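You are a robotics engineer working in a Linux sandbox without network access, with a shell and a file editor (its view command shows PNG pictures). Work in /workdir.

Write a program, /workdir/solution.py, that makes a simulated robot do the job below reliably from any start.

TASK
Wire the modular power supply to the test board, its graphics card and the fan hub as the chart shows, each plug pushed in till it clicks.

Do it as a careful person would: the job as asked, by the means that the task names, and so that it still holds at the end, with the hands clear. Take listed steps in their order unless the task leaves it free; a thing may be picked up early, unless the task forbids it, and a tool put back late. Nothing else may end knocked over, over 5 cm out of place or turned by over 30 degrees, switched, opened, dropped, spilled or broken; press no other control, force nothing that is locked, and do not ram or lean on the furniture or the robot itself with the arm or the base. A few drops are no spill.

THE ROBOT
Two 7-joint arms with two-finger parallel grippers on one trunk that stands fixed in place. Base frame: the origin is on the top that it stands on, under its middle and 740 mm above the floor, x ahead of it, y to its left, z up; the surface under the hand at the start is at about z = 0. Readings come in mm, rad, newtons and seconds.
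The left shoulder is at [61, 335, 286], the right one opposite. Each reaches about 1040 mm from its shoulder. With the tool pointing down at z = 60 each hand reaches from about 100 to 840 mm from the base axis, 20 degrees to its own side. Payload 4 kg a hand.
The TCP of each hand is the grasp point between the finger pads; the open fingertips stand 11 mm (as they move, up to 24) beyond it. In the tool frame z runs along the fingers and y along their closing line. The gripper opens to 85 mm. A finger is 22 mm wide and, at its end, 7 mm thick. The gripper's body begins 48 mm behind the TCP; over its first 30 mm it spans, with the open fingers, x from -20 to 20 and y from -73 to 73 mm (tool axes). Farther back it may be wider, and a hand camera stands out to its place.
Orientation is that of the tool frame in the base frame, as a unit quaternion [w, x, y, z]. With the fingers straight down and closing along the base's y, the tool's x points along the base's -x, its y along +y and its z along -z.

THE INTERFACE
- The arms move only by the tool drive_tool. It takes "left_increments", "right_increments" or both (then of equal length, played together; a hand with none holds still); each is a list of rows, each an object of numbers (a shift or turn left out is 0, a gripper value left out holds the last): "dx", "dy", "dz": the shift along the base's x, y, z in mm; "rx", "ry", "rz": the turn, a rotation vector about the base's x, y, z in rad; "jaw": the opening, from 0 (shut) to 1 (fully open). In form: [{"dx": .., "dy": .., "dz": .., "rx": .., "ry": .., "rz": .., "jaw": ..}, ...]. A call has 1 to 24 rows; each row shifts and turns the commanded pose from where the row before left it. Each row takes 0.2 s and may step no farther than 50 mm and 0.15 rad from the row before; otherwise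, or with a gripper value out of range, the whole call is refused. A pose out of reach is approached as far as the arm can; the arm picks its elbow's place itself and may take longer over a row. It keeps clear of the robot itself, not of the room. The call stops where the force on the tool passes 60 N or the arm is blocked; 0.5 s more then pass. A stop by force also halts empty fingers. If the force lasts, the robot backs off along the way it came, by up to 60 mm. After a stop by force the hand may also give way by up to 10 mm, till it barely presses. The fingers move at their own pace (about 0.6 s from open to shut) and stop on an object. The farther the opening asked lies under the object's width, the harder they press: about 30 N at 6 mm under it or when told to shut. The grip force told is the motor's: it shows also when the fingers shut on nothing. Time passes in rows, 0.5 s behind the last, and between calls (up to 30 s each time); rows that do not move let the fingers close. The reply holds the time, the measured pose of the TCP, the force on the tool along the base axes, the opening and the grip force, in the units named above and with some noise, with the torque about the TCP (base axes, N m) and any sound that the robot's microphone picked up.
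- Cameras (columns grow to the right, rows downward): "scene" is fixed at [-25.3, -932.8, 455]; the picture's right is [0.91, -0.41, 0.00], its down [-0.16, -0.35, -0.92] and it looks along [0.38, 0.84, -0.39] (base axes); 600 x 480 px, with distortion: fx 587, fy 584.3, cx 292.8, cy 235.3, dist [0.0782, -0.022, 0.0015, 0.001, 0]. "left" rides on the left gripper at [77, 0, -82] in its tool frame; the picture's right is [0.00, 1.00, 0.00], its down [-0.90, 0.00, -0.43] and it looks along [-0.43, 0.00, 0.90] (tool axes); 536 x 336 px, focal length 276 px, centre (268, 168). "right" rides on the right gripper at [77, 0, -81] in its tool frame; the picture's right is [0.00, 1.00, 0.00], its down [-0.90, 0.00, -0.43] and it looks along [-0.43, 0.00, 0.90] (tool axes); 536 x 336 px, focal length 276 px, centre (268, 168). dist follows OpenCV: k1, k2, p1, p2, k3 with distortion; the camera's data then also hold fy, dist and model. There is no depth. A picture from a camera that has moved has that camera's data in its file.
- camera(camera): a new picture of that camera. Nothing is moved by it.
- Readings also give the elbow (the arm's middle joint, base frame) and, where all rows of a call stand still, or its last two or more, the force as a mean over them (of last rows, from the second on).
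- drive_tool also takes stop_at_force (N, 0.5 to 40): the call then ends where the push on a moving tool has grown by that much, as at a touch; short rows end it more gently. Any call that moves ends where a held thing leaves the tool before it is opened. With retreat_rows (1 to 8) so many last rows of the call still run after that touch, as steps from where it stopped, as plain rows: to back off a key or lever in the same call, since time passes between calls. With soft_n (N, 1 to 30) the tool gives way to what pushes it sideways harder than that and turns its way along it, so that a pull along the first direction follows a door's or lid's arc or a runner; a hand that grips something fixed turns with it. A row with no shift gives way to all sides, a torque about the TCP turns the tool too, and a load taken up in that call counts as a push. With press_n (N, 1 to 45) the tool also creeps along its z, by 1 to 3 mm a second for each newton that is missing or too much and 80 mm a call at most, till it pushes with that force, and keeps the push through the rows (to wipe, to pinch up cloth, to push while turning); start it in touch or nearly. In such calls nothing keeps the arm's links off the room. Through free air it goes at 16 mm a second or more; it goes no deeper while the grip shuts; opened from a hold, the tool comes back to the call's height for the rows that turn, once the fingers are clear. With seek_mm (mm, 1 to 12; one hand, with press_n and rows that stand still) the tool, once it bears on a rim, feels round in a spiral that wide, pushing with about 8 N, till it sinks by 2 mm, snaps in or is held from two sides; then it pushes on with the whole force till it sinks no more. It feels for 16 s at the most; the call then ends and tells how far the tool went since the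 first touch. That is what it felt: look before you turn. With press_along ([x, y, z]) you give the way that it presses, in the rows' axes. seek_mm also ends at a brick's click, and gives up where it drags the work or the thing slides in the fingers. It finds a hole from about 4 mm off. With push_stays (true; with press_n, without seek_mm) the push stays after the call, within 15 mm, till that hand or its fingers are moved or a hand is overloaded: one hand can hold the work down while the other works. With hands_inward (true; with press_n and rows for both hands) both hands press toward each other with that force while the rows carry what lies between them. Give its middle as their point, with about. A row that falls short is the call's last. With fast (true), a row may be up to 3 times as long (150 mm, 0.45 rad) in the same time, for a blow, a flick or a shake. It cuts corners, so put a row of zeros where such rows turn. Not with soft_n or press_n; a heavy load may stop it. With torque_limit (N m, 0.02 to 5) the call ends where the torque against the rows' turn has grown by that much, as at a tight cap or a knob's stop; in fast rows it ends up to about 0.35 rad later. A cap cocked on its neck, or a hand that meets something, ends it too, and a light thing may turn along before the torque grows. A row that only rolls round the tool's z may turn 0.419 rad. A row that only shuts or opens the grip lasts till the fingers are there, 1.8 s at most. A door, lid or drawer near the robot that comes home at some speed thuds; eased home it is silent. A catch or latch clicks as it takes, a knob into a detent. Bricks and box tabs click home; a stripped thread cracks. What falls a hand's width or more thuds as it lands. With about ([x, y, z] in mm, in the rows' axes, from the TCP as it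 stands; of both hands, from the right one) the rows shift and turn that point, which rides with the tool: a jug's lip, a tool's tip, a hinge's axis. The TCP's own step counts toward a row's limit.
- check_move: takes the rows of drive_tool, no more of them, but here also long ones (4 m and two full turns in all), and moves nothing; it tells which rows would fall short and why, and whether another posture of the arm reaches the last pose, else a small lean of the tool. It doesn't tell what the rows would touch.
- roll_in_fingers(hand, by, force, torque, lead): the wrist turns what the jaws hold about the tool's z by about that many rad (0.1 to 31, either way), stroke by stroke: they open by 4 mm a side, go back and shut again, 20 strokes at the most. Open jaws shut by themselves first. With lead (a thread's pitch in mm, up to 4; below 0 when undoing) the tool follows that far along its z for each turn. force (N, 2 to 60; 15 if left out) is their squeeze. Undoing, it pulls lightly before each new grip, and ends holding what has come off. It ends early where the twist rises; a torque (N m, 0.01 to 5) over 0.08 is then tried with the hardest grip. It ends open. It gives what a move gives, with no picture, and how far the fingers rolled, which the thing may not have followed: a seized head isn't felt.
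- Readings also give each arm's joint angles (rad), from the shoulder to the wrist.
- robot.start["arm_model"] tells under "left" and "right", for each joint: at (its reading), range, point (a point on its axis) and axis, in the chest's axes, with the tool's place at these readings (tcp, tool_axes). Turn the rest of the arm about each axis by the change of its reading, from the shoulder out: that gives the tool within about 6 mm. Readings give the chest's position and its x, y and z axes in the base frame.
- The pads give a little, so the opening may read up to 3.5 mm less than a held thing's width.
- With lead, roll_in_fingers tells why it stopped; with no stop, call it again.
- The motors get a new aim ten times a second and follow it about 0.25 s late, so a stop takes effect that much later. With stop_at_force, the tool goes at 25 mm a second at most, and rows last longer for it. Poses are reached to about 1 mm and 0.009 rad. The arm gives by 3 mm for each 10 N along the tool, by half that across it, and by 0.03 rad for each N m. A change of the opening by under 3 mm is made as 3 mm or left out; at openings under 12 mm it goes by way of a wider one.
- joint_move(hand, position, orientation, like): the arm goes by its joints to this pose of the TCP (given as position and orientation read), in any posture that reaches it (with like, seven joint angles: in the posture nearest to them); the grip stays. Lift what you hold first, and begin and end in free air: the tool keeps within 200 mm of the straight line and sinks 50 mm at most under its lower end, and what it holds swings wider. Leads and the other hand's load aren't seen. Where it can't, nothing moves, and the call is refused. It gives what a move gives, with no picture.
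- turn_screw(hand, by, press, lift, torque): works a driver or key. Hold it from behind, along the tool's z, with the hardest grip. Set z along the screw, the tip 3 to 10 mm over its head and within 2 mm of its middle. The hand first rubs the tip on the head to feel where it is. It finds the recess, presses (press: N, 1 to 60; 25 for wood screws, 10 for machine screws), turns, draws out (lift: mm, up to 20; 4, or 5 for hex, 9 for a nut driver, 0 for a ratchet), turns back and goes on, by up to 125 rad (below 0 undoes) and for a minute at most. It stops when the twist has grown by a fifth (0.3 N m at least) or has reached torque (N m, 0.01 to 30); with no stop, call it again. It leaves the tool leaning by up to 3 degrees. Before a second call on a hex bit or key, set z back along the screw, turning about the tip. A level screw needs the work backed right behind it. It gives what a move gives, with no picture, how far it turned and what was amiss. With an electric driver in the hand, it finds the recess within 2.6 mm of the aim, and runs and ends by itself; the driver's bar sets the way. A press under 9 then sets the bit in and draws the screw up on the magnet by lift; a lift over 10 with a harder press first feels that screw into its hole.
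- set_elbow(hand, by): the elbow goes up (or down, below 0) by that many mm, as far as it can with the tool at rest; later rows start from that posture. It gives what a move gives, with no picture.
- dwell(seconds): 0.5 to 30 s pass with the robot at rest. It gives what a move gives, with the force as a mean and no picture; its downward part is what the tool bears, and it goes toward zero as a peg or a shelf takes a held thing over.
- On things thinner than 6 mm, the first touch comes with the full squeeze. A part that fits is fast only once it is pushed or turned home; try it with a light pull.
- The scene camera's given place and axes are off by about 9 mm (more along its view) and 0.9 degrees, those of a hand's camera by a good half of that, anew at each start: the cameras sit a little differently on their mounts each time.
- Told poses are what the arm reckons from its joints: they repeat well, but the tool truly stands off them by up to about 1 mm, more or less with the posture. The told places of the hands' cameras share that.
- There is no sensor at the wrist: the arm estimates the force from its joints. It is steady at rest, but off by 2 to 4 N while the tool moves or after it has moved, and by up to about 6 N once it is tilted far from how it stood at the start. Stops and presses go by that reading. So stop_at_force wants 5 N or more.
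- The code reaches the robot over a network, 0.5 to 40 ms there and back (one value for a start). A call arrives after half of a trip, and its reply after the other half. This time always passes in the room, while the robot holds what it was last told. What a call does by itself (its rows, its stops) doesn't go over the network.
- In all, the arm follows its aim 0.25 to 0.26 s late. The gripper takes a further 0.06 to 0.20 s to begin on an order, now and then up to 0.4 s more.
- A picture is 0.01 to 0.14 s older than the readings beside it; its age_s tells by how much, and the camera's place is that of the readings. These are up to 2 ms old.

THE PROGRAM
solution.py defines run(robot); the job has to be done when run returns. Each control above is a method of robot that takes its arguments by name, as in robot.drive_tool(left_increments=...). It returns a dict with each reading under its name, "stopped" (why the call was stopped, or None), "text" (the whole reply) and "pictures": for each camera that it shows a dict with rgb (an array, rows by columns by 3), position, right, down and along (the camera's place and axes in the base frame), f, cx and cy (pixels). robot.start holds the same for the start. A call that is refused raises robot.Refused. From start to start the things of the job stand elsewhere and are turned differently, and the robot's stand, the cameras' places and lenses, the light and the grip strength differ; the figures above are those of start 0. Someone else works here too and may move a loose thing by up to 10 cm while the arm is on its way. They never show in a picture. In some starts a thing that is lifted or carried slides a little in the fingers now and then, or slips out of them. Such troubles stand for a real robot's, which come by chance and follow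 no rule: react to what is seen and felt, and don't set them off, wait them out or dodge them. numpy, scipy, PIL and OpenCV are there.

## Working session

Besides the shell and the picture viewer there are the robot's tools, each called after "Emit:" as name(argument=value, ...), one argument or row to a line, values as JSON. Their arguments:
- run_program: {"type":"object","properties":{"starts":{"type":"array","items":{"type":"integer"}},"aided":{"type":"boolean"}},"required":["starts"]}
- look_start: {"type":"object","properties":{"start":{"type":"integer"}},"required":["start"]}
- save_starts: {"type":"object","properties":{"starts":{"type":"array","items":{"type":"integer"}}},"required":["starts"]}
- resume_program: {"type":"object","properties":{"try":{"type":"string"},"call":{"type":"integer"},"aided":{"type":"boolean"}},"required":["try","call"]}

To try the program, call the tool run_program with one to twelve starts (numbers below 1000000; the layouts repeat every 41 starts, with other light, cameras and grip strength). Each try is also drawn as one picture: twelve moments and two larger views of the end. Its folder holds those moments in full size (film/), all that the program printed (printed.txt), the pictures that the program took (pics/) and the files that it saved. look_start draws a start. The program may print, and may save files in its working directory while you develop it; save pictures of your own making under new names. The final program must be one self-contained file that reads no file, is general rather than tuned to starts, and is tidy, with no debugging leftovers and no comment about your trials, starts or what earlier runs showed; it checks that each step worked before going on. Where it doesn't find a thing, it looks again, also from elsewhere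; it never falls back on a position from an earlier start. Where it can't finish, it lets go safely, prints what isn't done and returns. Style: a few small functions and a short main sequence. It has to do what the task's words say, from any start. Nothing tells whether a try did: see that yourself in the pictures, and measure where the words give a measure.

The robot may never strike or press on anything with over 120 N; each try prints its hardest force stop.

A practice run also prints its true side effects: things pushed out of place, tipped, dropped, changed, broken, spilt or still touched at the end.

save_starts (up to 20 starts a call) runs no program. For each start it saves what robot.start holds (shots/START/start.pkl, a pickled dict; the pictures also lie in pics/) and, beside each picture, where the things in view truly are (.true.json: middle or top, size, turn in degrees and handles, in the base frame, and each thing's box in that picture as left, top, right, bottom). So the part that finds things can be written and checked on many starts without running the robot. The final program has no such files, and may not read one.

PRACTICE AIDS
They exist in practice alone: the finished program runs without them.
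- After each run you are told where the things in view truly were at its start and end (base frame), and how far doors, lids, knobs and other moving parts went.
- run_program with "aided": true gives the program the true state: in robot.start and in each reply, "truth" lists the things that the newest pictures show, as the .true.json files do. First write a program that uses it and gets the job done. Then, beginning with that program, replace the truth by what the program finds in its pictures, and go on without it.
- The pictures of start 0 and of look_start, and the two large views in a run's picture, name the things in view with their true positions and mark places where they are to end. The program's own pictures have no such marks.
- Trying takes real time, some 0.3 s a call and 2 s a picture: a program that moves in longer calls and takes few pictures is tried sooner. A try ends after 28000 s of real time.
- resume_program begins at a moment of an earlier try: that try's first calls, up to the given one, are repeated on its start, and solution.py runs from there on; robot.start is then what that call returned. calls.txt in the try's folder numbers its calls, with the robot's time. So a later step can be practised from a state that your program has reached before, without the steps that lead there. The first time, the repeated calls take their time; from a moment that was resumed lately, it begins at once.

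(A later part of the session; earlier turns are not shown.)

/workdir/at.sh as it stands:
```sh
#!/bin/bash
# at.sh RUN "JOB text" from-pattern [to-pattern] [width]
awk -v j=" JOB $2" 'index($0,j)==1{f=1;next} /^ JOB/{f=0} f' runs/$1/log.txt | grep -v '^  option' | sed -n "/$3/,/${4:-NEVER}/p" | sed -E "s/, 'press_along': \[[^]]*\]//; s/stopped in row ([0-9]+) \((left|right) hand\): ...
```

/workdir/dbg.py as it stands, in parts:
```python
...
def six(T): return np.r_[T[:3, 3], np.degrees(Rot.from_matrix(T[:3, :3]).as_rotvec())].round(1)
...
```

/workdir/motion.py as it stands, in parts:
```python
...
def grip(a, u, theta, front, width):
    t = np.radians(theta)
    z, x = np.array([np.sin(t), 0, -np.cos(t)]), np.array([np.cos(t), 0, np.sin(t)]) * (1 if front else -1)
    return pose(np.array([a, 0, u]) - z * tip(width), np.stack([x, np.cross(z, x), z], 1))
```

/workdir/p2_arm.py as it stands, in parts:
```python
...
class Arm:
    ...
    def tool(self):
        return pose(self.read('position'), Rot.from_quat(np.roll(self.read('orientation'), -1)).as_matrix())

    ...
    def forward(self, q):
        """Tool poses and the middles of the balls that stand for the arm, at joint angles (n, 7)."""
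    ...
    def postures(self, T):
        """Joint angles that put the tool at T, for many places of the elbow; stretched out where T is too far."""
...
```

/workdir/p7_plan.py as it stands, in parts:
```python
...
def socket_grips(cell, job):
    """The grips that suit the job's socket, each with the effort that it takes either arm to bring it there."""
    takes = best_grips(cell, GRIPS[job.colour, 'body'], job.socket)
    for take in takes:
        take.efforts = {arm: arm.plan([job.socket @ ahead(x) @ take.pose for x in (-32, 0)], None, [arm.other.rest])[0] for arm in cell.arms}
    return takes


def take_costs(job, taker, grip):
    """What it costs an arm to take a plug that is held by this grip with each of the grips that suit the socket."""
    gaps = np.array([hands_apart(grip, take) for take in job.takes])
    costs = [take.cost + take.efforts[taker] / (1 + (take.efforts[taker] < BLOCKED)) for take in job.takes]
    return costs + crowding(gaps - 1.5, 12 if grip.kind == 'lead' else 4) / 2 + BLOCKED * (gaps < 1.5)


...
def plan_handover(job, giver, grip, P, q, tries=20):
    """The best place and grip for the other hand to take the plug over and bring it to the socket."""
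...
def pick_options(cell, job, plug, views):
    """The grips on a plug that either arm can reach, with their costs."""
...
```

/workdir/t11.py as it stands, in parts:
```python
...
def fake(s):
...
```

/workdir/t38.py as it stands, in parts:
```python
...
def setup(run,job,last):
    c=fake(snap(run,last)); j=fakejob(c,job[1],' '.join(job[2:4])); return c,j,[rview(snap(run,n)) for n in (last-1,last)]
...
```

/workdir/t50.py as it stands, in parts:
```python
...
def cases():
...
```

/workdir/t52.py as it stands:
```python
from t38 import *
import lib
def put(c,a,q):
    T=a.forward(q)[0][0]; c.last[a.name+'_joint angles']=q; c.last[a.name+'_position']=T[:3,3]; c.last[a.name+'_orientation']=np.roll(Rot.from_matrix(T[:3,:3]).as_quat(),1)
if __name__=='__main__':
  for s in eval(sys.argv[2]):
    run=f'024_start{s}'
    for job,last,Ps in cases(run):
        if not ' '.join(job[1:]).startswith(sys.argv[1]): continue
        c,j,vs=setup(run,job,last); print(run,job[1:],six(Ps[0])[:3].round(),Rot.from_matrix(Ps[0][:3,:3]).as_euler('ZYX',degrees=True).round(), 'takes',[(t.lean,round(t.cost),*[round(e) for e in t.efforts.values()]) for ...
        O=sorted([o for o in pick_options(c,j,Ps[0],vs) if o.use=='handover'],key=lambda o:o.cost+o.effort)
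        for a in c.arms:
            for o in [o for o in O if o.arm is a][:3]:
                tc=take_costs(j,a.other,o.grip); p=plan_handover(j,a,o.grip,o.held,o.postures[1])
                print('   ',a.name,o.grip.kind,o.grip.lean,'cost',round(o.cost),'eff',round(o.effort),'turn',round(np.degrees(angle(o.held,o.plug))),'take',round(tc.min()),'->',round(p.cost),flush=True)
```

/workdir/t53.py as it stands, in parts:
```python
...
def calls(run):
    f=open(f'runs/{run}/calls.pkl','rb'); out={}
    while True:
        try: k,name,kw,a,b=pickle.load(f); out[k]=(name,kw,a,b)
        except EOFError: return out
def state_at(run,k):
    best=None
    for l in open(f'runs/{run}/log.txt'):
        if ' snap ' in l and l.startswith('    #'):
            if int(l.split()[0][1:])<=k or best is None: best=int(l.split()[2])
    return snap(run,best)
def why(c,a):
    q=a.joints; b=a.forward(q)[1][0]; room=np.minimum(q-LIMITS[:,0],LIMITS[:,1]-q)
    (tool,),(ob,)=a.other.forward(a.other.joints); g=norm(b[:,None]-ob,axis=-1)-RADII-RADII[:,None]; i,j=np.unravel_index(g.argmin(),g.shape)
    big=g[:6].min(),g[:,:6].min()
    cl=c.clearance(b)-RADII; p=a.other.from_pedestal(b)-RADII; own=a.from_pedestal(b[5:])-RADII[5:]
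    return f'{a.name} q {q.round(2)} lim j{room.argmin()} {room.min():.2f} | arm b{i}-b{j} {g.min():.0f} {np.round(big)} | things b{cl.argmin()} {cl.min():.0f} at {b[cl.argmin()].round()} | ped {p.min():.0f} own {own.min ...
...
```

```bash
cd /workdir; ./at.sh 024_start9 "black power supply 0" "pick" "black plug" 150 | tail -5; echo; ./at.sh 024_start9 "black test board 0" "pick" "black plug" 170 | tail -12; echo;  ./at.sh 024_start9 "black test board 1" "handover 5" "rim" 170 | grep -E 'refit|take|hand'; ./at.sh 024_start9 "black test board 3" "handover 5" "black plug" 200 | tail -5; echo; ./at.sh 024_start17 "black test board 0" "handover 3" "black plug" 170 | grep -vE ' jm |snap'
```

```text
#69 jm r 128.2 [349.9,-351.0,208.5] e 0.5 dq 0.04 F [1.5,-1.4,-1.6] w 85.3 
#70 jm r 130.4 [338.3,-451.6,317.3] e 0.4 dq 0.06 F [1.7,-0.1,-1.2] w 85.3 
#71 jm r 133.0 [250.1,-550.0,400.4] e 0.4 dq 0.1 F [2.6,-0.8,-1.0] w 85.3 
#72 dr l 134.0 [249.9,430.1,400.1] F [1.5,-0.4,1.1] w 66.3 0.1 
black plug,power supply: no free way for the left arm

pick socket left body 60 -20 [ 268.2 -312. 5.5 2.7 4.7 -33.1] 106
#208 jm r 377.0 [296.9,-336.2,220.1] e 0.7 dq 0.06 F [0.9,-0.7,-2.1] w 85.3 
#209 jm r 379.1 [303.6,-437.6,312.5] e 0.5 dq 0.13 F [0.9,0.2,-0.4] w 85.3 
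#210 jm r 382.0 [249.9,-550.1,400.2] e 0.2 dq 0.1 F [1.3,-0.4,-0.9] w 85.3 
#211 dr l 382.8 [249.5,430.1,399.6] F [3.6,0.6,0.2] w 66.3 0.1 
#212 REFUSED joint_move it found no way there; nothing moved
#213 dr l 389.4 [279.1,419.5,519.7] F [2.5,1.1,-0.3] w 66.3 0.1 {saf: 18} 
black plug,test board: the left arm did not get there: None

handover 56 [ 267.2 -289.7 104.5 29.5 34.7 -78.8]
refit black [ 267.6 -288.5 103.5] [-82 42 0] [-0.3 0.8 -1.4 0.2 0.1 1. ] 286 287 [0.22 0.51] | truth-est [ 0.9 0.5 -4.2] yaw -81.0 tilt 68 z [93.0,120.0]
refit black [ 267.3 -287.5 102.4] [-81 45 1] [ 0.1 -0.1 -1.5 -0.3 3.7 0.6] 320 323 [0.26 0.58] | truth-est [ 3. -0.2 -6.8] yaw -81.0 tilt 82 z [93.0,112.0]
take 120 [-0.5 0. 0.9] 6.9
refit black [297. -59.5 64.3] [ 92 81 -178] [ 0.5 -0.3 5.2 -0.2 9.2 -0. ] 25 47 [ 0.25 -0.02] | truth-est [ 4.8 1. -13. ] yaw -89.0 tilt 40 z [51.0,89.0]
handover 57 [ 221. -176.6 150.8 12.6 33.7 -119.8]
#538 jm r 975.8 [140.8,-49.8,126.5] e 0.5 dq 0.03 F [1.1,-0.6,-0.8] w 50.0 
#539 jm r 977.4 [166.2,-98.0,137.5] e 1.0 dq 0.05 F [0.4,0.4,-0.8] w 50.0 
#540 jm r 979.1 [184.5,-130.4,144.9] e 15.9 dq 0.2 F [1.9,-0.9,0.4] w 0.0 stopped (right hand): the held thing left the tool; the commanded pose is now the measured one 
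black plug,test board: the right arm did not get there: stopped (right hand): the held thing left the tool; the commanded pose is now the measured one

handover 39 [ 362.8 -108.6 94.8 47.6 59.6 -80. ]
#149 dr l 280.9 [249.8,399.8,400.2] F [2.8,-1.0,0.3] w 73.3 0.0 
refit black [ 362.6 -106.6 94.9] [-104 68 -18] [-1.2 0.3 -2. 0.1 -0.7 0.4] 189 198 [0.2 0.08] | truth-est [ 0.1 -0.6 1. ] yaw -87.0 tilt 23 z [81.0,126.0]
#157 dr l 296.2 [364.7,-69.0,128.7] F [2.1,5.2,-1.3] w 73.3 0.1 {saf: 20} 
refit black [ 363.4 -107.4 94.9] [-109 72 -22] [-0.5 0.2 -0.2 0.6 4.5 -0.3] 370 381 [0.26 0.41] | truth-est [ 0.6 -0.6 2.4] yaw -87.0 tilt 18 z [81.0,126.0]
#160 dr l 298.6 [366.0,-83.0,121.6] F [0.4,5.7,-0.1] w 73.3 0.1 {saf: 20} 
take 120 [ 0.5 -0. -0.9] 9.2
#161 dr l 300.1 [365.2,-92.3,115.0] F [0.8,6.4,1.9] w 73.3 0.5 {saf: 8} 
#162 dr l 301.7 [364.6,-92.6,114.6] F [0.2,5.4,2.6] w 52.3 32.3 
#163 dr r 302.9 [363.9,-131.7,90.6] F [1.0,-1.9,-2.3] w 63.6 0.0 
#164 dr r 304.3 [363.7,-153.3,88.8] F [-0.1,0.1,-1.2] w 63.6 0.0 {saf: 20} 
#165 dr r 307.2 [369.6,-205.4,119.1] F [-0.7,1.4,-1.8] w 63.6 0.1 {saf: 12} 
#166 dr r 310.9 [372.2,-228.5,195.1] F [1.6,-0.4,-2.8] w 63.6 0.0 {saf: 12} 
sockets [ 0.5 -1.5 -0.1]
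refit black [397.7 -6.5 65. ] [ 87 88 177] [-0.5 0.1 0.2 -0. 1.8 0. ] 132 131 [0.2 0.29] | truth-est [ 2.6 -0.7 5.5] yaw -89.0 tilt 14 z [51.0,90.0]
ready black [397.7 -6.5 65. ] [ 87 88 177] | truth-est [ 2.6 -0.7 5.5] yaw -89.0 tilt 14 z [51.0,90.0]
#174 dr l 324.4 [400.2,6.0,73.6] F [-2.4,-3.7,0.0] w 52.3 32.9 {saf: 20} 
#175 dr l 326.3 [400.2,5.6,67.8] F [-0.3,-1.8,0.5] w 52.3 32.3 {saf: 6} STOP7 touch
#176 dr l 328.2 [400.6,5.6,67.4] F [-0.7,-0.8,10.1] w 52.3 33.0 {press_n: 12} 
rim -3.5
#177 dr l 329.0 [400.6,5.5,67.7] F [-2.1,-3.9,-0.1] w 52.3 32.7 {saf: 20} 
#178 dr l 329.7 [396.1,5.8,69.5] F [-0.7,-1.8,-1.2] w 52.3 33.0 {saf: 20} 
#179 dr l 330.4 [395.7,5.7,70.3] F [-0.1,-1.4,-1.0] w 52.3 33.0 {saf: 20} 
#180 dr l 332.3 [396.5,5.9,64.6] F [-2.4,-1.9,12.1] w 52.3 32.6 {press_n: 12} 
hop 0 0 2.9 [ 0.5 -0.4]
#181 dr l 334.2 [396.9,6.0,63.6] F [-3.4,-1.4,19.6] w 52.3 32.8 {press_n: 20,soft_n: 3} 
#182 dr l 336.1 [397.3,5.9,62.5] F [-2.1,1.1,26.5] w 52.3 32.5 {press_n: 26,soft_n: 3} 
#183 dr l 338.0 [397.1,5.7,61.4] F [-1.3,1.4,29.4] w 52.3 32.6 {press_n: 31,soft_n: 3} 
depth 2.1 False
#184 dr l 338.7 [397.0,5.4,62.2] F [3.8,-6.1,4.7] w 52.3 32.5 
#185 dr l 339.4 [397.2,5.2,62.2] F [1.0,-4.7,1.5] w 52.3 32.7 
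#186 dr l 340.1 [397.3,5.1,62.4] F [0.1,-3.1,0.0] w 52.3 33.1 
#187 dr l 341.3 [398.1,5.0,62.4] F [-5.1,-0.7,1.8] w 52.3 32.7 
#188 dr l 342.4 [397.2,5.2,62.6] F [4.8,-4.5,-2.5] w 52.3 32.4 
#189 dr l 343.5 [397.4,5.1,62.6] F [1.0,-4.1,-2.5] w 52.3 32.4 
caught 0.9
#190 dr l 344.8 [398.2,4.0,64.2] F [1.2,-0.5,-1.4] w 65.9 0.1 
#191 dr l 346.2 [394.9,1.0,82.0] F [-0.1,0.0,-3.8] w 66.3 0.5 {saf: 20} 
#192 dr l 347.1 [395.6,0.7,82.8] F [0.2,0.0,-1.3] w 37.1 2.9 
#193 dr l 347.8 [395.8,-2.1,82.3] F [-0.8,2.2,1.1] w 36.7 1.8 {saf: 20} 
#194 dr l 349.6 [396.2,-2.5,78.2] F [1.0,1.1,0.8] w 31.6 0.9 {saf: 6} STOP7 touch
#195 dr l 351.7 [397.1,-3.6,71.4] F [-1.4,-0.1,2.9] w 37.1 1.3 {press_n: 20,soft_n: 3} STOP7 the force on the tool passed its limit at 68 N (the readings are from after t
#196 dr l 354.1 [399.4,-2.9,68.0] F [-1.3,3.2,26.8] w 34.3 5.0 {press_n: 27,soft_n: 3} 
#197 dr l 356.1 [399.5,-2.7,67.9] F [-0.9,3.6,33.5] w 34.3 5.0 {press_n: 33,soft_n: 3} 
#198 dr l 358.0 [399.3,-2.3,67.7] F [-1.2,5.4,39.4] w 34.7 6.5 {press_n: 39,soft_n: 3} 
#199 dr l 359.9 [399.9,-1.5,67.3] F [0.1,3.5,42.4] w 35.1 7.1 {press_n: 45,soft_n: 3} 
#200 dr l 361.2 [399.6,-0.2,69.6] F [-1.3,4.3,3.7] w 33.1 0.3 {press_n: 45,soft_n: 3} STOP5 the force on the tool passed its limit at 98 N (the readings are from after th
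wedge [ 1.6 10. ] 0
#201 dr l 362.4 [401.5,-0.6,71.4] F [3.2,-1.4,1.8] w 34.3 5.3 
#202 dr l 363.6 [400.7,-0.3,72.5] F [-1.5,1.7,1.2] w 27.7 0.1 
#203 dr l 365.2 [400.4,-0.7,72.5] F [1.1,1.5,-1.8] w 66.3 0.1 
black plug,test board: the plug did not click
```

```bash
cd /workdir; for r in runs/02[34]_*; do awk -v r=$(basename $r) '/^ JOB/{if(s)print r,j,s; j=$2" "$3" "$NF; s=""} /^  take/{s=s" "$0} /^  ready/&&s!=""{n=split($0,a,"\\|"); sub(/z \[.*/,"",a[2]); s=s" "a[2]} /^ok|plug,/&&s!=""{s=s" => "substr($0,1,60)} END{if(s)print r,j,s}' $r/log.txt; done | sed -E 's/ +/ /g; s/truth-est//g; s/\[ /[/g' | grep -E ' (black|blue|white|red) (test|fan)' | sort -k2,2 -k6,6n | cut -c5-170
```

```text
start25 black test 2 take 50 [0.6 0. 0.8] 3.6  [-0.4 -0.2 -0.2] yaw 270.0 tilt 2 => ok bla-t
start21 black test 3 take 50 [0.6 0. 0.8] 2.3  [-0.2 0.2 -0.2] yaw -90.0 tilt 2 => ok bla-t
start10 black test 2 take 60 [0.5 0. 0.9] 11.1  [-1. 0. 1.2] yaw -89.0 tilt 0 => ok bla-t
start3 black test 0 take 60 [0.5 0. 0.9] 3.4  [0.1 -0.1 -0.2] yaw -89.0 tilt 1 => ok bla-t
start0 black test 0 take 60 [0.5 0. 0.9] 2.8  [-0.7 -0.4 0.8] yaw -90.0 tilt 0 => ok bla-t
start14 black test 0 take 60 [0.5 0. 0.9] 2.2  [-0.3 0.4 0.5] yaw -90.0 tilt 2 => ok bla-t
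start17 black test 3 take 60 [0.5 0. 0.9] 1.6 => black plug, test board: the right arm did not get there: Non
start25 black test 1 take 60 [0.5 0. 0.9] 5.2  [-0.8 -0. -1. ] yaw -89.0 tilt 0 => ok bla-t
start3 black test 3 take 60 [0.5 0. 0.9] 2.7  [-0.7 0.1 0.1] yaw -90.0 tilt 1 => ok bla-t
start38 black test 0 take 60 [0.5 0. 0.9] 3.9  [-0.5 0. 0.7] yaw -89.0 tilt 0 => ok bla-t
start10 black test 0 take 120 [-0.5 0. 0.9] 3.9 => black plug, test board: the left arm did not get there: stop
start10 black test 1 take 120 [-0.5 0. 0.9] 4.1  [3.4 -0.8 -3.2] yaw 269.0 tilt 11  [-1.6 0.7 -0.6] yaw 270.0 tilt 4 => black plug, test board: the plug did not click
start12 black test 1 take 120 [-0.5 0. 0.9] 7.2  [0.3 0.9 -0.2] yaw -90.0 tilt 1 => ok bla-t
start17 black test 0 take 120 [0.5 -0. -0.9] 9.2  [2.6 -0.7 5.5] yaw -89.0 tilt 14 => black plug, test board: the plug did not click
start20 black test 1 take 120 [-0.5 0. 0.9] 6.0  [2.3 2.3 -6.5] yaw 269.0 tilt 4  [0.6 -0.1 -3.7] yaw 269.0 tilt 8 => black plug, test board: the plug did not click
start21 black test 0 take 120 [0.5 -0. -0.9] 2.4 => black plug, test board: no free way for the left arm
start3 black test 0 take 120 [-0.5 0. 0.9] 4.2 => black plug, test board: something is in the way of the left 
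start9 black test 1 take 120 [-0.5 0. 0.9] 6.9  [4.8 1. -13. ] yaw -89.0 tilt 40  [9.7 0.4 -16.9] yaw -89.0 tilt 58  [9.1 -0.8 -13.8] yaw 270.0 tilt 85 => black plug,
start21 blue fan 0 take 60 [0.5 0. 0.9] 3.4  [-0.3 0.6 0.3] yaw 0.0 tilt 1 => ok blu-f
start25 blue fan 0 take 60 [0.5 0. 0.9] 1.7  [-0.4 -0.2 0.8] yaw 1.0 tilt 2 => ok blu-f
start37 blue fan 0 take 60 [0.5 0. 0.9] 3.6  [-0.4 0.2 1.3] yaw 0.0 tilt 2 => ok blu-f
start12 blue fan 0 take 70 [0.3 0. 0.9] 5.7  [-0.9 -0.4 0.5] yaw -2.0 tilt 2 => ok blu-f
start9 blue fan 0 take 70 [0.3 0. 0.9] 3.2  [-0.2 0.1 -0.1] yaw 0.0 tilt 2 => ok blu-f
start0 blue fan 0 take 80 [0.2 0. 1. ] 3.5  [-1.4 0. 0.2] yaw 0.0 tilt 2  [-1.7 -0.6 0.4] yaw 0.0 tilt 5 => ok blu-f
start17 blue fan 0 take 80 [0.2 0. 1. ] 4.0  [-0.4 -1.1 0.7] yaw -1.0 tilt 3 => ok blu-f
start3 blue fan 0 take 80 [0.2 0. 1. ] 3.5  [-1. -0.7 0.2] yaw 1.0 tilt 1 => ok blu-f
start10 blue fan 0 take 90 [0. 0. 1.] 3.7  [1.3 0.5 -0.5] yaw 0.0 tilt 3 => ok blu-f
start14 blue fan 0 take 90 [0. 0. 1.] 5.9  [-0.4 0.2 -0.1] yaw 0.0 tilt 1 => ok blu-f
start20 blue fan 0 take 90 [0. 0. 1.] 5.7  [-0.1 0.1 0. ] yaw 0.0 tilt 2 => ok blu-f
start38 blue fan 1 take 90 [0. 0. 1.] 3.1  [-0.5 -0.6 -0.1] yaw 0.0 tilt 2 => ok blu-f
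start20 red test 1 take 60 [0.5 0. 0.9] 2.7  [-0. -1. 0.5] yaw 180.0 tilt 0 => ok red-t
start3 red test 0 take 60 [0.5 0. 0.9] 3.3  [-0.1 -0.8 1.4] yaw 180.0 tilt 3 => ok red-t
start10 red test 1 take 70 [0.3 0. 0.9] 5.9  [0.2 0.6 -0.6] yaw 180.0 tilt 3 => ok red-t
start0 red test 0 take 90 [0. 0. 1.] 5.0  [-1. -0.1 0.4] yaw 180.0 tilt 2 => ok red-t
start12 red test 0 take 90 [0. 0. 1.] 4.9  [-1. -0.4 -0. ] yaw 181.0 tilt 2 => ok red-t
start17 red test 0 take 90 [0. 0. 1.] 4.8  [0.9 0.8 -0.2] yaw 181.0 tilt 2 => ok red-t
start21 red test 0 take 90 [0. 0. 1.] 4.9  [0.1 -0.7 0.8] yaw 181.0 tilt 2 => ok red-t
start37 red test 0 take 90 [0. 0. 1.] 4.6  [-1.2 -0.5 0.2] yaw 180.0 tilt 3 => ok red-t
start9 red test 0 take 90 [0. 0. 1.] 3.8  [-2. -1. 2.] yaw 180.0 tilt 4 => ok red-t
start25 red test 0 take 100 [-0.2 0. 1. ] 8.0  [-0.6 -0.2 -0.5] yaw 180.0 tilt 3 => ok red-t
start21 white test 0 take 70 [0.3 0. 0.9] 3.9  [-0.4 -0.6 0.2] yaw 0.0 tilt 1 => ok whi-t
start3 white test 0 take 80 [0.2 0. 1. ] 7.4  [0.2 0.5 0.5] yaw 1.0 tilt 1 => ok whi-t
start37 white test 1 take 80 [0.2 0. 1. ] 7.5  [-1.8 0.6 0.9] yaw -1.0 tilt 1 => ok whi-t
start0 white test 0 take 90 [0. 0. 1.] 7.8  [-0. 0.9 -1. ] yaw 0.0 tilt 3 => ok whi-t
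start10 white test 0 take 90 [0. 0. 1.] 6.2  [0. -2.1 1.2] yaw 0.0 tilt 4 => ok whi-t
start12 white test 0 take 90 [0. 0. 1.] 8.1  [1.3 0.4 -1.4] yaw 0.0 tilt 3 => ok whi-t
start14 white test 0 take 90 [0. 0. 1.] 8.7  [-0.2 0.5 -0.9] yaw 0.0 tilt 2 => ok whi-t
start17 white test 0 take 90 [0. 0. 1.] 7.6  [-0.6 0.5 -0.8] yaw 0.0 tilt 3 => ok whi-t
start20 white test 0 take 90 [0. 0. 1.] 8.0  [-0.4 -0.5 0.3] yaw 0.0 tilt 1 => ok whi-t
start25 white test 0 take 90 [0. 0. 1.] 8.6 => white plug, test board: the right arm did not get there: sto
start25 white test 1 take 90 [0. 0. 1.] 8.2  [0.5 -0.4 0.1] yaw 1.0 tilt 1 => ok whi-t
start38 white test 0 take 90 [-0. -0. -1.] 8.7  [-0.2 0.4 -0.2] yaw -1.0 tilt 2 => ok whi-t
start9 white test 0 take 90 [0. 0. 1.] 9.3  [-0.6 0.2 0.5] yaw -1.0 tilt 4 => ok whi-t
```

```bash
cd /workdir; cat > t54.py <<'E'
from t52 import *
for s in eval(sys.argv[1]):
    run=f'024_start{s}'
    for job,last,Ps in cases(run):
        if not ' '.join(job[1:]).startswith('black test board 0'): continue
        c,j,vs=setup(run,job,last)
        for a in c.arms: put(c,a,a.rest)
        j.takes=[t for t in socket_grips(c,j) if t.lean<=90]
        print(run,c.things['power supply'][0][:2,3].round(),six(Ps[0])[:3].round(),Rot.from_matrix(Ps[0][:3,:3]).as_euler('ZYX',degrees=True).round(), 'takes',' '.join(f'{t.lean}:{t.cost:.0f},l{t.efforts[c.left]:.0f},r{t.efforts[c.right]:.0f}' for t in j.takes))
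        O=sorted(pick_options(c,j,Ps[0],vs),key=lambda o:o.cost+o.effort)
        for a in c.arms:
            out=''
            for o in [o for o in O if o.arm is a and o.use=='handover'][:5]:
                tc=take_costs(j,a.other,o.grip); p=plan_handover(j,a,o.grip,o.held,o.postures[1])
                out+=f' | {o.grip.kind} {o.grip.lean} c{o.cost:.0f} e{o.effort:.0f} t{tc.min():.0f} ->{p.cost:.0f}'
            out+=' || body '+' '.join(f'{o.use[0]}{o.grip.lean}:{o.cost:.0f},{o.effort:.0f}' for o in [o for o in O if o.arm is a and o.use in('socket','table')][:4])
            print('   ',a.name,out,flush=True)
E
python3 t54.py "(3,10,9,12,17,20,21,25,37)"
```

```text
024_start3 [462. -92.] [ 323. -182.    5.] [-22.   4.   0.] takes 50:9,l7,r7 50:16,l13,r9 40:10,l144,r144 40:17,l147,r143 20:17,l1110,r1104 20:10,l499,r487 30:17,l443,r444 30:17,l210,r206 60:11,l3,r2 60:18,l7,r4
    left  | nose 10 c42 e2 t187 ->100 | nose 20 c43 e2 t216 ->100 | nose 0 c42 e3 t23 ->57 | nose 30 c45 e2 t216 ->100 | nose 10 c42 e5 t161 ->100 || body t0:37,2 t10:37,2 t-10:38,2 t0:44,5
    right  | nose 0 c42 e3 t24 ->50 | nose 0 c42 e4 t15 ->30 | nose 10 c42 e5 t187 ->100 | nose 10 c42 e5 t164 ->100 | nose 20 c43 e10 t179 ->100 || body t0:37,3 t-10:38,2 t10:37,7 t0:44,3
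024_start10 [ 511. -140.] [ 375. -250.    6.] [-29.   3.   2.] takes 50:9,l7,r6 50:16,l13,r9 40:10,l144,r143 40:17,l148,r142 20:17,l1424,r1107 20:10,l809,r488 30:17,l659,r445 30:17,l423,r205 60:11,l3,r2 60:18,l8,r4
    left  | nose 20 c47 e2 t215 ->100 | nose 10 c47 e2 t186 ->100 | nose 0 c46 e3 t23 ->57 | nose 30 c49 e2 t217 ->100 | nose 10 c47 e5 t159 ->100 || body t0:41,2 t10:41,2 t0:48,6 t10:48,5
    right  | nose 0 c46 e2 t25 ->53 | nose 0 c46 e3 t15 ->30 | nose 10 c47 e4 t186 ->100 | nose 10 c47 e5 t165 ->100 | nose -50 c50 e9 t154 ->100 || body t0:41,2 t-10:42,2 t10:41,5 t0:48,3
024_start9 [ 412. -193.] [ 268. -312.    6.] [-33.   5.   1.] takes 50:9,l11,r221 50:16,l8,r223 40:10,l152,r355 40:17,l145,r353 20:17,l1646,r1228 20:10,l1016,r600 30:17,l669,r663 30:17,l419,r416 60:11,l6,r10 60:18,l2,r12
    left  | nose 10 c46 e3 t177 ->100 | nose 10 c46 e3 t190 ->100 | nose 0 c46 e4 t18 ->54 | nose 0 c46 e4 t27 ->72 | nose 20 c47 e9 t181 ->100 || body t0:41,3 t10:41,4 t0:48,3 t10:48,4
    right  | nose -50 c50 e2 t162 ->100 | nose -60 c49 e3 t162 ->100 || body 
024_start12 [ 412. -244.] [ 289. -322.    5.] [-18.   2.   0.] takes 50:9,l13,r222 50:16,l9,r224 40:10,l359,r355 40:17,l352,r352 20:17,l812,r1121 20:10,l645,r497 30:17,l926,r661 30:17,l756,r418 60:11,l6,r216 60:18,l2,r218
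    left  | nose 10 c41 e6 t370 ->100 | nose 10 c41 e6 t401 ->100 | nose 20 c41 e9 t430 ->100 | nose 20 c41 e10 t393 ->100 || body t0:35,4 t10:36,4 t0:42,4 t10:43,3
    right  || body t-10:36,8 t-10:43,8
024_start17 [ 514. -145.] [ 388. -251.    6.] [-26.   7.   1.] takes 50:9,l7,r6 50:16,l12,r8 40:10,l139,r138 40:17,l143,r136 20:17,l1405,r1088 20:10,l800,r478 30:17,l650,r437 30:17,l422,r204 60:11,l3,r2 60:18,l8,r4
    left  | nose 20 c45 e2 t216 ->100 | nose 10 c45 e4 t187 ->100 | nose 30 c47 e2 t216 ->100 | nose 20 c45 e6 t177 ->100 | nose 10 c45 e8 t154 ->100 || body t10:39,2 t20:40,2 t0:39,3 t10:46,5
    right  | nose 10 c45 e4 t160 ->100 | nose 10 c45 e4 t187 ->100 | nose 20 c45 e5 t179 ->100 | nose 20 c45 e5 t216 ->100 | nose -60 c48 e19 t149 ->100 || body t10:39,2 t0:39,2 t20:40,6 t10:46,2
024_start20 [ 510. -142.] [ 371. -253.    6.] [-30.   7.   2.] takes 50:9,l7,r7 50:16,l13,r9 40:10,l144,r143 40:17,l148,r142 20:17,l1445,r1129 20:10,l820,r499 30:17,l667,r453 30:17,l424,r206 60:11,l3,r2 60:18,l8,r4
    left  | nose 20 c47 e2 t215 ->100 | nose 10 c47 e2 t186 ->100 | nose 30 c49 e2 t217 ->100 | nose 20 c47 e5 t177 ->100 | nose 10 c47 e6 t159 ->100 || body t10:41,2 t20:42,2 t0:41,3 t10:48,5
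    right  | nose 10 c47 e3 t186 ->100 | nose 10 c47 e4 t165 ->100 | nose 0 c49 e3 t25 ->54 | nose 0 c49 e3 t15 ->29 | nose 20 c47 e8 t216 ->100 || body t0:41,2 t10:41,4 t0:48,3 t10:48,5
024_start21 [ 361. -193.] [ 206. -306.    7.] [-32.  -3.   2.] takes 50:9,l12,r224 50:16,l11,r224 40:10,l150,r358 40:17,l149,r354 20:17,l1343,r1334 20:10,l717,r705 30:17,l671,r667 30:17,l428,r418 60:11,l8,r217 60:18,l4,r218
    left  | nose -10 c46 e4 t229 ->100 | nose -10 c46 e4 t237 ->100 | nose 0 c44 e12 t230 ->100 || body t-10:48,5 t-10:41,17 t0:48,23
    right  | nose -60 c48 e2 t160 ->100 | nose -70 c48 e3 t160 ->100 | nose -50 c49 e2 t160 ->100 | nose -50 c49 e4 t160 ->100 || body 
024_start25 [ 362. -243.] [ 237. -320.    5.] [-12.   3.  -0.] takes 50:9,l14,r223 50:16,l10,r225 40:10,l363,r357 40:17,l356,r353 20:17,l996,r1336 20:10,l654,r706 30:17,l1069,r666 30:17,l828,r418 60:11,l8,r217 60:18,l4,r219
    left  | nose 10 c41 e7 t370 ->100 | nose 0 c40 e9 t231 ->100 | nose 0 c40 e9 t239 ->100 | nose 10 c41 e10 t403 ->100 || body t0:35,6 t-10:36,5 t0:42,4 t-10:43,6
    right  || body 
024_start37 [ 412. -143.] [ 275. -253.    5.] [-32.   4.   0.] takes 50:9,l7,r15 50:16,l14,r17 40:10,l144,r356 40:17,l147,r354 20:17,l1329,r1227 20:10,l711,r600 30:17,l453,r662 30:17,l215,r417 60:11,l3,r6 60:18,l5,r8
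    left  | nose 30 c51 e2 t220 ->100 | nose 10 c53 e2 t188 ->100 | nose 20 c53 e2 t218 ->100 | nose 0 c51 e4 t24 ->63 | nose 30 c51 e6 t179 ->100 || body t-10:42,3 t0:43,2 t10:44,2 t-10:49,6
    right  | nose -50 c51 e3 t154 ->100 | nose -60 c52 e6 t154 ->100 || body t-10:42,6 t-10:49,7
```

```bash
cd /workdir; cat > t55.py <<'E'
from t53 import *
for s in (0,3,9,10,12,14,17,20,21,25,37,38):
    run=f'024_start{s}'; C=calls(run); last=-9
    for k,(name,kw,a,b) in C.items():
        if b is None and name=='joint_move':
            if k-last<12: last=k; print('   again',k); continue
            last=k
            sn=state_at(run,k); sn['reading']=a; c=fake(sn); arm=getattr(c,kw['hand']); q=np.array(kw['like'])
            print(s,k,why(c,arm)); p0=arm.tool[:3,3].round()
            T=arm.forward(q)[0][0]; c.last[arm.name+'_joint angles']=q
            print('     ->',why(c,arm),p0,np.round(kw['position']))
E
python3 t55.py | cut -c1-230 | awk '/again/{n++; next} {if(n)print "   again x"n; n=0; print}'
```

```text
3 180 left q [ 1.13  1.03  0.05  2.53 -3.06  1.68  2.7 ] lim j4 -0.01 | arm b3-b3 46 [46. 46.] | things b12 39 at [225.  -8. 171.] | ped 178 own 106 cost 215
     -> left q [ 1.35  0.83  0.38  2.64 -2.98  1.59  2.48] lim j3 -0.11 | arm b3-b3 84 [84. 84.] | things b12 82 at [215.  14. 234.] | ped 191 own 83 cost 113 [ 284. -148.  122.] [ 275. -126.  186.]
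   again x2
3 202 left q [ 0.81  1.04 -0.35  2.53 -3.07  1.63  3.06] lim j4 -0.02 | arm b3-b3 228 [228. 228.] | things b12 43 at [226.  -9. 177.] | ped 177 own 108 cost 320
     -> left q [ 1.34  0.83  0.38  2.63 -2.97  1.57  2.47] lim j3 -0.10 | arm b3-b3 170 [170. 170.] | things b12 83 at [218.  11. 235.] | ped 189 own 86 cost 112 [ 284. -148.  132.] [ 277. -130.  187.]
   again x12
9 212 left q [-1.88 -0.44 -0.76  1.74  2.84 -1.72  1.13] lim j4 0.21 | arm b3-b3 265 [265. 265.] | things b7 28 at [250. 486. 470.] | ped 472 own 160 cost 2
     -> left q [-1.86 -0.91 -0.29  1.42  2.56 -1.59  1.33] lim j5 0.45 | arm b3-b3 138 [138. 138.] | things b9 114 at [293. 404. 683.] | ped 292 own 315 cost 0 [250. 430. 400.] [308. 410. 639.]
12 243 right q [-0.7   1.14  0.44  1.99 -0.6   1.65 -2.68] lim j6 0.37 | arm b0-b3 517 [517. 517.] | things b9 93 at [ 272. -392.  126.] | ped 618 own 77 cost 1
     -> right q [-0.95  1.39  0.35  2.14 -0.74  1.7  -2.46] lim j5 0.34 | arm b0-b3 554 [554. 554.] | things b14 32 at [ 154. -623.   87.] | ped 614 own 46 cost 2 [ 239. -365.  110.] [ 253. -332.  129.]
14 554 left q [ 2.68  1.06  1.12  1.06  0.18  1.4  -0.02] lim j0 0.37 | arm b10-b0 145 [406. 145.] | things b4 112 at [-287.   76.  485.] | ped 102 own 427 cost 1
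     -> left q [ 2.6   1.48  1.03  1.28  0.41  1.74 -0.7 ] lim j5 0.30 | arm b15-b0 166 [379. 166.] | things b10 31 at [ -1. -91. 267.] | ped 76 own 341 cost 1 [ -78. -238.  306.] [ 39. -89. 244.]
   again x32
17 778 right q [ 0.04  1.14 -0.7   0.93 -3.05 -2.05 -1.84] lim j5 -0.01 | arm b10-b8 109 [159. 324.] | things b14 5 at [ 686. -139.  364.] | ped 488 own 333 cost 218
     -> right q [ 0.13  1.07 -0.69  0.91 -2.77 -2.21 -1.57] lim j5 -0.17 | arm b15-b8 129 [156. 304.] | things b14 25 at [665. -89. 412.] | ped 492 own 328 cost 110 [ 427. -141.  196.] [ 442. -192.  223.]
20 1348 left q [2.76 1.07 1.18 1.44 0.27 1.15 0.98] lim j0 0.28 | arm b10-b0 109 [387. 109.] | things b7 65 at [ -40. -129.  296.] | ped 55 own 368 cost 1
     -> left q [2.92 1.7  1.94 1.06 0.93 1.42 0.6 ] lim j0 0.13 | arm b15-b0 442 [535. 442.] | things b9 152 at [-330.  -49.  560.] | ped 411 own 433 cost 4 [  10. -199.  280.] [-348.  -55.  603.]
   again x6
21 141 right q [-0.72  1.02  0.2   2.3  -0.79  1.32 -1.78] lim j3 0.23 | arm b0-b3 517 [517. 517.] | things b10 47 at [ 242. -303.  107.] | ped 566 own 36 cost 1
     -> right q [-0.8   1.43  0.11  2.23 -0.87  1.54 -1.28] lim j3 0.30 | arm b0-b3 558 [558. 558.] | things b10 13 at [ 265. -261.  100.] | ped 539 own 34 cost 6 [ 257. -263.  124.] [ 276. -236.  138.]
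21 261 right q [-0.67  1.08  0.34  2.17 -0.65  1.44 -2.42] lim j3 0.36 | arm b0-b3 518 [518. 518.] | things b9 68 at [ 258. -331.  130.] | ped 603 own 50 cost 1
     -> right q [-0.87  1.41  0.22  2.24 -0.78  1.5  -1.93] lim j3 0.29 | arm b0-b3 561 [561. 561.] | things b14 29 at [ 185. -565.   84.] | ped 552 own 27 cost 7 [ 227. -306.  105.] [ 244. -263.  122.]
   again x1
21 370 left q [-1.84 -1.12 -3.01  0.65  0.15  2.06  0.39] lim j5 -0.02 | arm b14-b0 111 [115. 111.] | things b15 88 at [ 270. -242.  191.] | ped 104 own 415 cost 213
     -> left q [-1.68 -1.32 -2.52  0.93 -0.04  2.21  0.44] lim j5 -0.17 | arm b4-b0 127 [127. 127.] | things b15 16 at [ 262. -105.  103.] | ped 76 own 304 cost 109 [ 246. -124.  175.] [235.   5. 157.]
25 399 right q [-1.1   1.1  -0.48  1.43 -0.31  1.71 -0.74] lim j5 0.33 | arm b0-b3 537 [537. 537.] | things b15 86 at [ 388. -572.  106.] | ped 642 own 245 cost 1
     -> right q [-1.23  1.31 -0.55  1.58 -0.49  1.71 -0.91] lim j5 0.33 | arm b0-b3 561 [561. 561.] | things b15 66 at [ 348. -497.   86.] | ped 655 own 214 cost 1 [ 375. -454.  162.] [ 371. -414.  177.]
25 1472 right q [ 1.43 -0.29  0.39  2.21 -2.66 -1.46 -0.9 ] lim j3 0.32 | arm b14-b3 231 [315. 231.] | things b9 221 at [ 228. -260.  315.] | ped 475 own 30 cost 2
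     -> right q [ 1.61 -0.9   0.89  2.13 -2.74 -1.71 -0.41] lim j4 0.31 | arm b14-b3 476 [524. 476.] | things b10 230 at [ 220. -413.  301.] | ped 604 own 50 cost 0 [ 244. -296.  298.] [ 198. -382.  275.]
   again x2
37 138 left q [ 1.17  0.7   0.23  0.84 -0.08  1.64 -0.01] lim j5 0.40 | arm b14-b3 10 [59. 10.] | things b1 182 at [118. 193. 464.] | ped 198 own 454 cost 4
     -> left q [ 1.23  0.94  0.16  0.64 -0.17  1.62 -0.58] lim j5 0.42 | arm b14-b2 15 [23. 15.] | things b1 150 at [123. 154. 423.] | ped 125 own 475 cost 6 [ 349. -167.  313.] [ 291. -263.  225.]
37 850 left q [ 1.63  0.6   0.24  1.69  0.57  1.07 -2.16] lim j3 0.84 | arm b14-b1 55 [137.  55.] | things b10 79 at [247. -60. 207.] | ped 111 own 323 cost 0
     -> left q [ 1.54  0.69 -0.    1.55  0.83  1.06 -2.03] lim j5 0.98 | arm b14-b0 17 [104.  17.] | things b4 93 at [ 69. -12. 552.] | ped 51 own 356 cost 5 [277. -84. 179.] [ 273. -185.  179.]
38 331 left q [-1.29 -0.54 -1.77  1.75  2.72 -0.96  2.42] lim j4 0.33 | arm b13-b3 103 [221. 103.] | things b3 79 at [  0. 121. 646.] | ped 339 own 312 cost 0
     -> left q [-1.02 -0.58 -2.1   1.79  2.69 -0.68  2.79] lim j6 0.26 | arm b15-b1 21 [243.  21.] | things b3 45 at [-61. 134. 638.] | ped 83 own 308 cost 1 [380.   0. 272.] [ 214. -168.  215.]
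38 1451 right q [-0.41 -0.85 -2.57  2.42 -2.42 -1.04 -1.96] lim j3 0.11 | arm b12-b0 334 [374. 334.] | things b12 36 at [  16. -124.  245.] | ped 338 own 57 cost 6
     -> right q [ 0.13 -1.34 -2.69  2.38 -2.45 -1.13 -2.2 ] lim j3 0.15 | arm b9-b0 365 [512. 365.] | things b9 39 at [ 35. -99. 182.] | ped 347 own 35 cost 4 [ 159. -140.  206.] [  68. -100.  215.]
```

```bash
cd /workdir; grep -vE '^  option' runs/024_start14/log.txt | awk '/#52[5-9] |#5[3-5][0-9] |^ JOB red test board 0/' | sed -E 's/ T \[[^]]*\]//; s/ F \[[^]]*\]//; s/, /,/g' | cut -c1-170 | head -40; grep -n -B14 '#1348 ' runs/024_start20/log.txt | sed -E 's/ T \[[^]]*\]//; s/ F \[[^]]*\]//; s/, /,/g' | cut -c1-170
```

```text
    #525 jm l 999.4 [436.3,238.7,184.3] e 0.8 q [0.2,0.5,0.3,1.8,-0.5,1.2,2.4] dq 0.01 w 18.7  
    #526 jm l 1000.9 [417.2,122.8,181.8] e 0.9 q [0.5,0.4,0.2,1.8,-0.4,1.1,2.4] dq 0.07 w 18.7  
    #527 jm l 1002.4 [399.0,7.4,180.5] e 0.9 q [0.8,0.5,0.2,1.6,-0.2,1.1,2.3] dq 0.07 w 18.7  
    #528 jm l 1003.8 [381.2,-107.0,179.2] e 0.3 q [0.9,0.7,-0.0,1.3,0.0,1.1,2.2] dq 0.01 w 18.7  
    #529 jm l 1005.4 [380.6,-107.0,82.6] e 0.9 q [1.0,0.8,0.0,1.5,-0.0,0.9,2.2] dq 0.03 w 18.7  
    #530 snap 80 left
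    #531 dr l 1007.5 [395.5,-102.0,83.6] w 18.7 30.6 {'stop_at_force': 20}  
    #532 dr l 1009.9 [403.7,-102.4,83.4] w 18.7 30.9 {'stop_at_force': 6} stopped in row 9 (left hand): the force on the tool changed by as much as was asked; the command
    #533 dr l 1011.8 [403.8,-102.5,83.3] w 18.7 31.1 {'press_n': 12,'press_along': [1.0,0.0,0.0]}  
    #534 dr l 1012.6 [403.7,-102.4,83.3] w 18.7 30.8 {'stop_at_force': 20}  
    #535 dr l 1013.3 [404.1,-107.0,83.8] w 18.7 31.0 {'stop_at_force': 20}  
    #536 dr l 1014.0 [401.0,-105.4,84.1] w 18.7 31.0 {'stop_at_force': 20}  
    #537 dr l 1015.9 [409.2,-106.9,84.0] w 18.7 30.6 {'press_n': 12,'press_along': [1.0,0.0,0.0]}  
    #538 dr l 1017.8 [413.5,-107.2,84.1] w 18.7 29.9 {'press_n': 20,'press_along': [1.0,0.0,0.0],'soft_n': 3}  {'heard': 'snap'}
    #539 dr l 1018.5 [413.3,-107.0,83.9] w 18.7 30.7   
    #540 dr l 1019.2 [413.2,-107.2,83.8] w 18.7 30.5   
    #541 dr l 1019.9 [413.1,-107.2,83.7] w 18.7 30.5   
    #542 dr l 1021.0 [415.8,-106.4,84.3] w 32.8 0.0   
    #543 dr l 1021.7 [415.7,-106.4,84.5] w 32.8 0.0   
    #544 dr l 1024.6 [415.4,-107.0,145.0] w 32.8 0.0 {'stop_at_force': 12}  
    #545 dr l 1028.2 [416.2,-106.8,219.8] w 32.8 0.1 {'stop_at_force': 12}  
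    #546 jm l 1030.3 [397.0,163.7,396.8] e 0.7 q [0.8,0.1,0.3,1.5,0.1,1.5,2.6] dq 0.06 w 32.8  
    #547 jm l 1032.5 [249.8,400.0,400.0] e 0.2 q [0.9,-0.5,0.7,1.8,0.3,1.7,2.9] dq 0.02 w 32.8  
 JOB red test board 0
    #548 jm l 1038.0 [383.4,539.4,478.3] e 0.5 q [0.9,-0.3,0.6,1.9,1.1,1.5,2.8] dq 0.06 w 32.8  
    #549 jm l 1040.2 [505.3,181.5,534.9] e 0.5 q [1.5,-0.1,0.8,1.4,0.6,1.2,2.3] dq 0.1 w 32.8  
    #550 jm l 1042.8 [302.4,-190.0,728.6] e 1.2 q [2.2,0.1,1.0,1.0,0.2,1.0,1.8] dq 0.11 w 32.8  
    #551 jm l 1045.3 [-202.4,-197.0,978.4] e 0.8 q [2.8,0.3,1.3,0.6,-0.3,0.7,1.4] dq 0.11 w 32.8  
    #552 jm l 1049.2 [-226.8,-311.2,578.1] e 0.9 q [2.7,0.7,1.2,0.8,-0.1,1.1,0.7] dq 0.09 w 32.8  
    #553 jm l 1051.9 [-77.5,-238.2,306.4] e 0.6 q [2.7,1.1,1.1,1.1,0.2,1.4,-0.0] dq 0.04 w 32.8  
    #554 REFUSED joint_move it found no way there; nothing moved
    #555 dr l 1056.4 [-19.9,-163.4,275.7] w 32.8 0.1 {'stop_at_force': 18}  
    #556 jm l 1059.5 [-140.7,-99.6,85.3] e 0.4 q [3.0,1.5,0.9,1.2,0.1,1.4,-0.8] dq 0.04 w 32.8  
    #557 jm l 1061.8 [-237.9,-184.5,276.8] e 0.4 q [2.9,1.0,1.0,1.0,0.1,1.4,-0.2] dq 0.06 w 32.8  
    #558 jm l 1064.2 [-199.5,-220.7,558.7] e 0.8 q [2.8,0.6,1.1,0.8,0.1,1.4,0.4] dq 0.07 w 32.8  
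    #559 REFUSED joint_move it found no way there; nothing moved
1670-    #1336 dr r 2449.8 [417.1,-106.9,82.8] w 33.6 0.2   
1671-ok whi-p
1672-    #1337 dr r 2450.5 [417.0,-106.9,82.8] w 33.6 0.1   
1673-    #1338 dr r 2453.4 [428.9,-107.1,141.3] w 33.6 0.1 {'stop_at_force': 12}  
1674-    #1339 dr r 2457.0 [434.2,-106.9,219.8] w 33.6 0.1 {'stop_at_force': 12}  
1675-    #1340 jm r 2459.5 [428.4,-376.5,341.5] e 1.2 q [-2.4,-0.7,-1.4,1.5,-0.6,1.8,-2.2] dq 0.04 w 33.6  
1676-    #1341 jm r 2461.8 [250.0,-550.5,399.8] e 0.5 q [-2.7,-0.4,-1.2,1.6,-0.4,1.7,-1.6] dq 0.04 w 33.6  
1677- JOB red test board 0
1678-    #1342 jm l 2465.7 [189.1,332.2,400.3] e 0.8 q [1.1,-0.3,0.1,1.9,0.4,1.9,2.6] dq 0.02 w 20.8  
1679-    #1343 jm l 2468.0 [7.8,144.3,326.0] e 0.8 q [1.5,-0.2,-0.0,2.0,-0.2,1.5,2.4] dq 0.05 w 20.8  
1680-    #1344 jm l 2470.3 [-255.5,137.5,342.9] e 0.9 q [1.9,-0.1,-0.2,2.1,-0.7,1.0,2.1] dq 0.11 w 20.8  
1681-    #1345 jm l 2472.6 [-423.5,242.3,368.8] e 0.8 q [2.2,0.0,-0.4,2.1,-1.3,0.6,1.9] dq 0.2 w 20.8  
1682-    #1346 jm l 2475.7 [-269.1,-16.6,142.5] e 0.5 q [2.5,0.5,0.4,1.8,-0.5,0.8,1.4] dq 0.08 w 20.8  
1683-    #1347 jm l 2478.5 [10.4,-198.8,280.4] e 0.3 q [2.8,1.1,1.2,1.4,0.3,1.1,1.0] dq 0.08 w 20.8  
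1684:    #1348 REFUSED joint_move it found no way there; nothing moved
```

```bash
cd /workdir; grep -h -B3 -E 'held thing left|passed its limit' runs/024_start*/log.txt | grep -v '^[a-z]' | sed -E 's/ T \[[^]]*\]//; s/ q \[[^]]*\]//; s/, /,/g; s/the readings are.*//; s/; the commanded.*//; s/,.press_along[^]]*\]//' | cut -c1-190 | grep -E 'held thing|limit' ; grep -c -E 'held thing left' runs/024_start*/log.txt | tr '\n' ' '; ./at.sh 024_start20 "black test board 0" "pick" "black plug" 170 | tail -6;  ./at.sh 024_start14 "blue power supply 0" "pick" "blue plug" 170 | tail -9
```

```text
    #163 jm l 298.4 [350.7,-132.0,95.3] e 62.2 dq 0.33 F [-1.1,-3.5,2.6] w 52.4 stopped (left hand): the force on the tool passed its limit at 87 N (
    #282 dr l 511.8 [395.7,-6.7,68.2] F [1.3,-2.5,1.4] w 35.9 0.5 {'press_n': 20,'soft_n': 3} stopped in row 3 (left hand): the force on the tool passed its limit at 60 N (
    #288 dr l 522.7 [393.1,-1.2,65.8] F [1.7,0.5,3.4] w 37.3 0.1  stopped in row 1 (left hand): the held thing left the tool
    #740 jm r 1366.1 [374.7,256.4,138.7] e 17.4 dq 0.05 F [-0.4,-0.9,0.2] w 0.0 stopped (right hand): the held thing left the tool
    #224 dr r 409.0 [545.1,-322.6,52.3] F [-1.3,2.7,0.0] w 0.0 24.7 {'stop_at_force': 20} stopped in row 3 (right hand): the held thing left the tool
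    #195 dr l 351.7 [397.1,-3.6,71.4] F [-1.4,-0.1,2.9] w 37.1 1.3 {'press_n': 20,'soft_n': 3} stopped in row 7 (left hand): the force on the tool passed its limit at 68 N (
    #200 dr l 361.2 [399.6,-0.2,69.6] F [-1.3,4.3,3.7] w 33.1 0.3 {'press_n': 45,'soft_n': 3} stopped in row 5 (left hand): the force on the tool passed its limit at 98 N (
    #129 dr r 240.9 [386.5,-263.3,31.3] F [0.7,0.0,4.8] w 7.9 0.0  stopped in row 1 (right hand): the force on the tool passed its limit at 60 N (
    #451 jm l 861.5 [353.0,227.7,116.6] e 41.0 dq 0.24 F [-0.2,3.5,-1.7] w 0.0 stopped (left hand): the held thing left the tool
    #889 dr l 1695.6 [306.0,-182.5,78.0] F [-2.2,0.7,-1.4] w 9.6 0.0  stopped in row 1 (left hand): the held thing left the tool
    #347 jm l 605.5 [292.4,-29.7,71.1] e 70.4 dq 0.24 F [-5.1,-5.4,4.2] w 52.4 stopped (left hand): the force on the tool passed its limit at 67 N (
    #540 jm r 979.1 [184.5,-130.4,144.9] e 15.9 dq 0.2 F [1.9,-0.9,0.4] w 0.0 stopped (right hand): the held thing left the tool
    #947 dr l 1751.6 [324.2,-162.3,85.6] F [1.2,0.3,3.0] w 18.7 30.6 {'stop_at_force': 20} stopped in row 1 (left hand): the force on the tool passed its limit at 60 N (
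runs/024_start0/log.txt:0 runs/024_start10/log.txt:1 runs/024_start12/log.txt:2 runs/024_start14/log.txt:1 runs/024_start17/log.txt:0 runs/024_start20/log.txt:0 runs/024_start21/log.txt:0 runs/024_start25/log.txt:0 runs/024_start3/log.txt:0 runs/024_start37/log.txt:3 runs/024_start38/log.txt:0 runs/024_start9/log.txt:2 refit black [ 371.1 -253.1 5.6] [-31 3 1] [ 0.2 -0.5 -0.2 -0.6 -3.7 -1.2] 267 271 [0.29 0.71] | truth-est [ 0.6 -0.1 -0.8] yaw -30.0 tilt 86 z [-1.0,15.0]
#127 dr r 238.0 [384.1,-262.0,39.6] F [-0.1,0.0,1.0] w 64.0 0.0 {saf: 20} 
#128 dr r 239.7 [384.2,-261.5,25.3] F [0.0,0.2,0.9] w 64.0 0.0 {saf: 8} 
#129 dr r 240.9 [386.5,-263.3,31.3] F [0.7,0.0,4.8] w 7.9 0.0 STOP1 the force on the tool passed its limit at 60 N (the readings are from after the 
#130 dr r 242.8 [386.0,-263.5,31.5] F [-0.7,0.5,0.0] w 63.6 0.1 
black plug,test board: the jaws missed the plug
#218 jm r 401.1 [543.3,-322.3,86.4] e 0.8 dq 0.03 F [-0.5,0.2,0.8] w 36.4 
#219 dr r 403.2 [543.7,-323.3,52.0] F [-2.3,1.5,2.0] w 36.4 0.0 {saf: 20} 
#220 snap 36 right
refit blue [ 559.3 -323.8 5.6] [-4 -3 0] [-0.2 0.3 -0.1 -0.6 -0.6 0.3] 157 157 [0.32 0.76] | truth-est [-0.4 0.1 0.1] yaw -5.0 tilt 90 z [0.0,14.0]
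#221 dr r 404.9 [543.9,-322.4,41.9] F [-1.4,0.5,1.1] w 36.4 0.1 {saf: 20} 
#222 dr r 406.6 [545.1,-322.7,26.8] F [-0.9,2.6,1.6] w 36.4 0.1 {saf: 8} 
#223 dr r 407.6 [545.1,-322.7,26.7] F [-1.1,2.7,1.5] w 22.9 30.9 
#224 dr r 409.0 [545.1,-322.6,52.3] F [-1.3,2.7,0.0] w 0.0 24.7 {saf: 20} STOP3 the held thing left the tool; the commanded pose is now the measured one 
blue plug,power supply: the plug slipped out of the fingers
```

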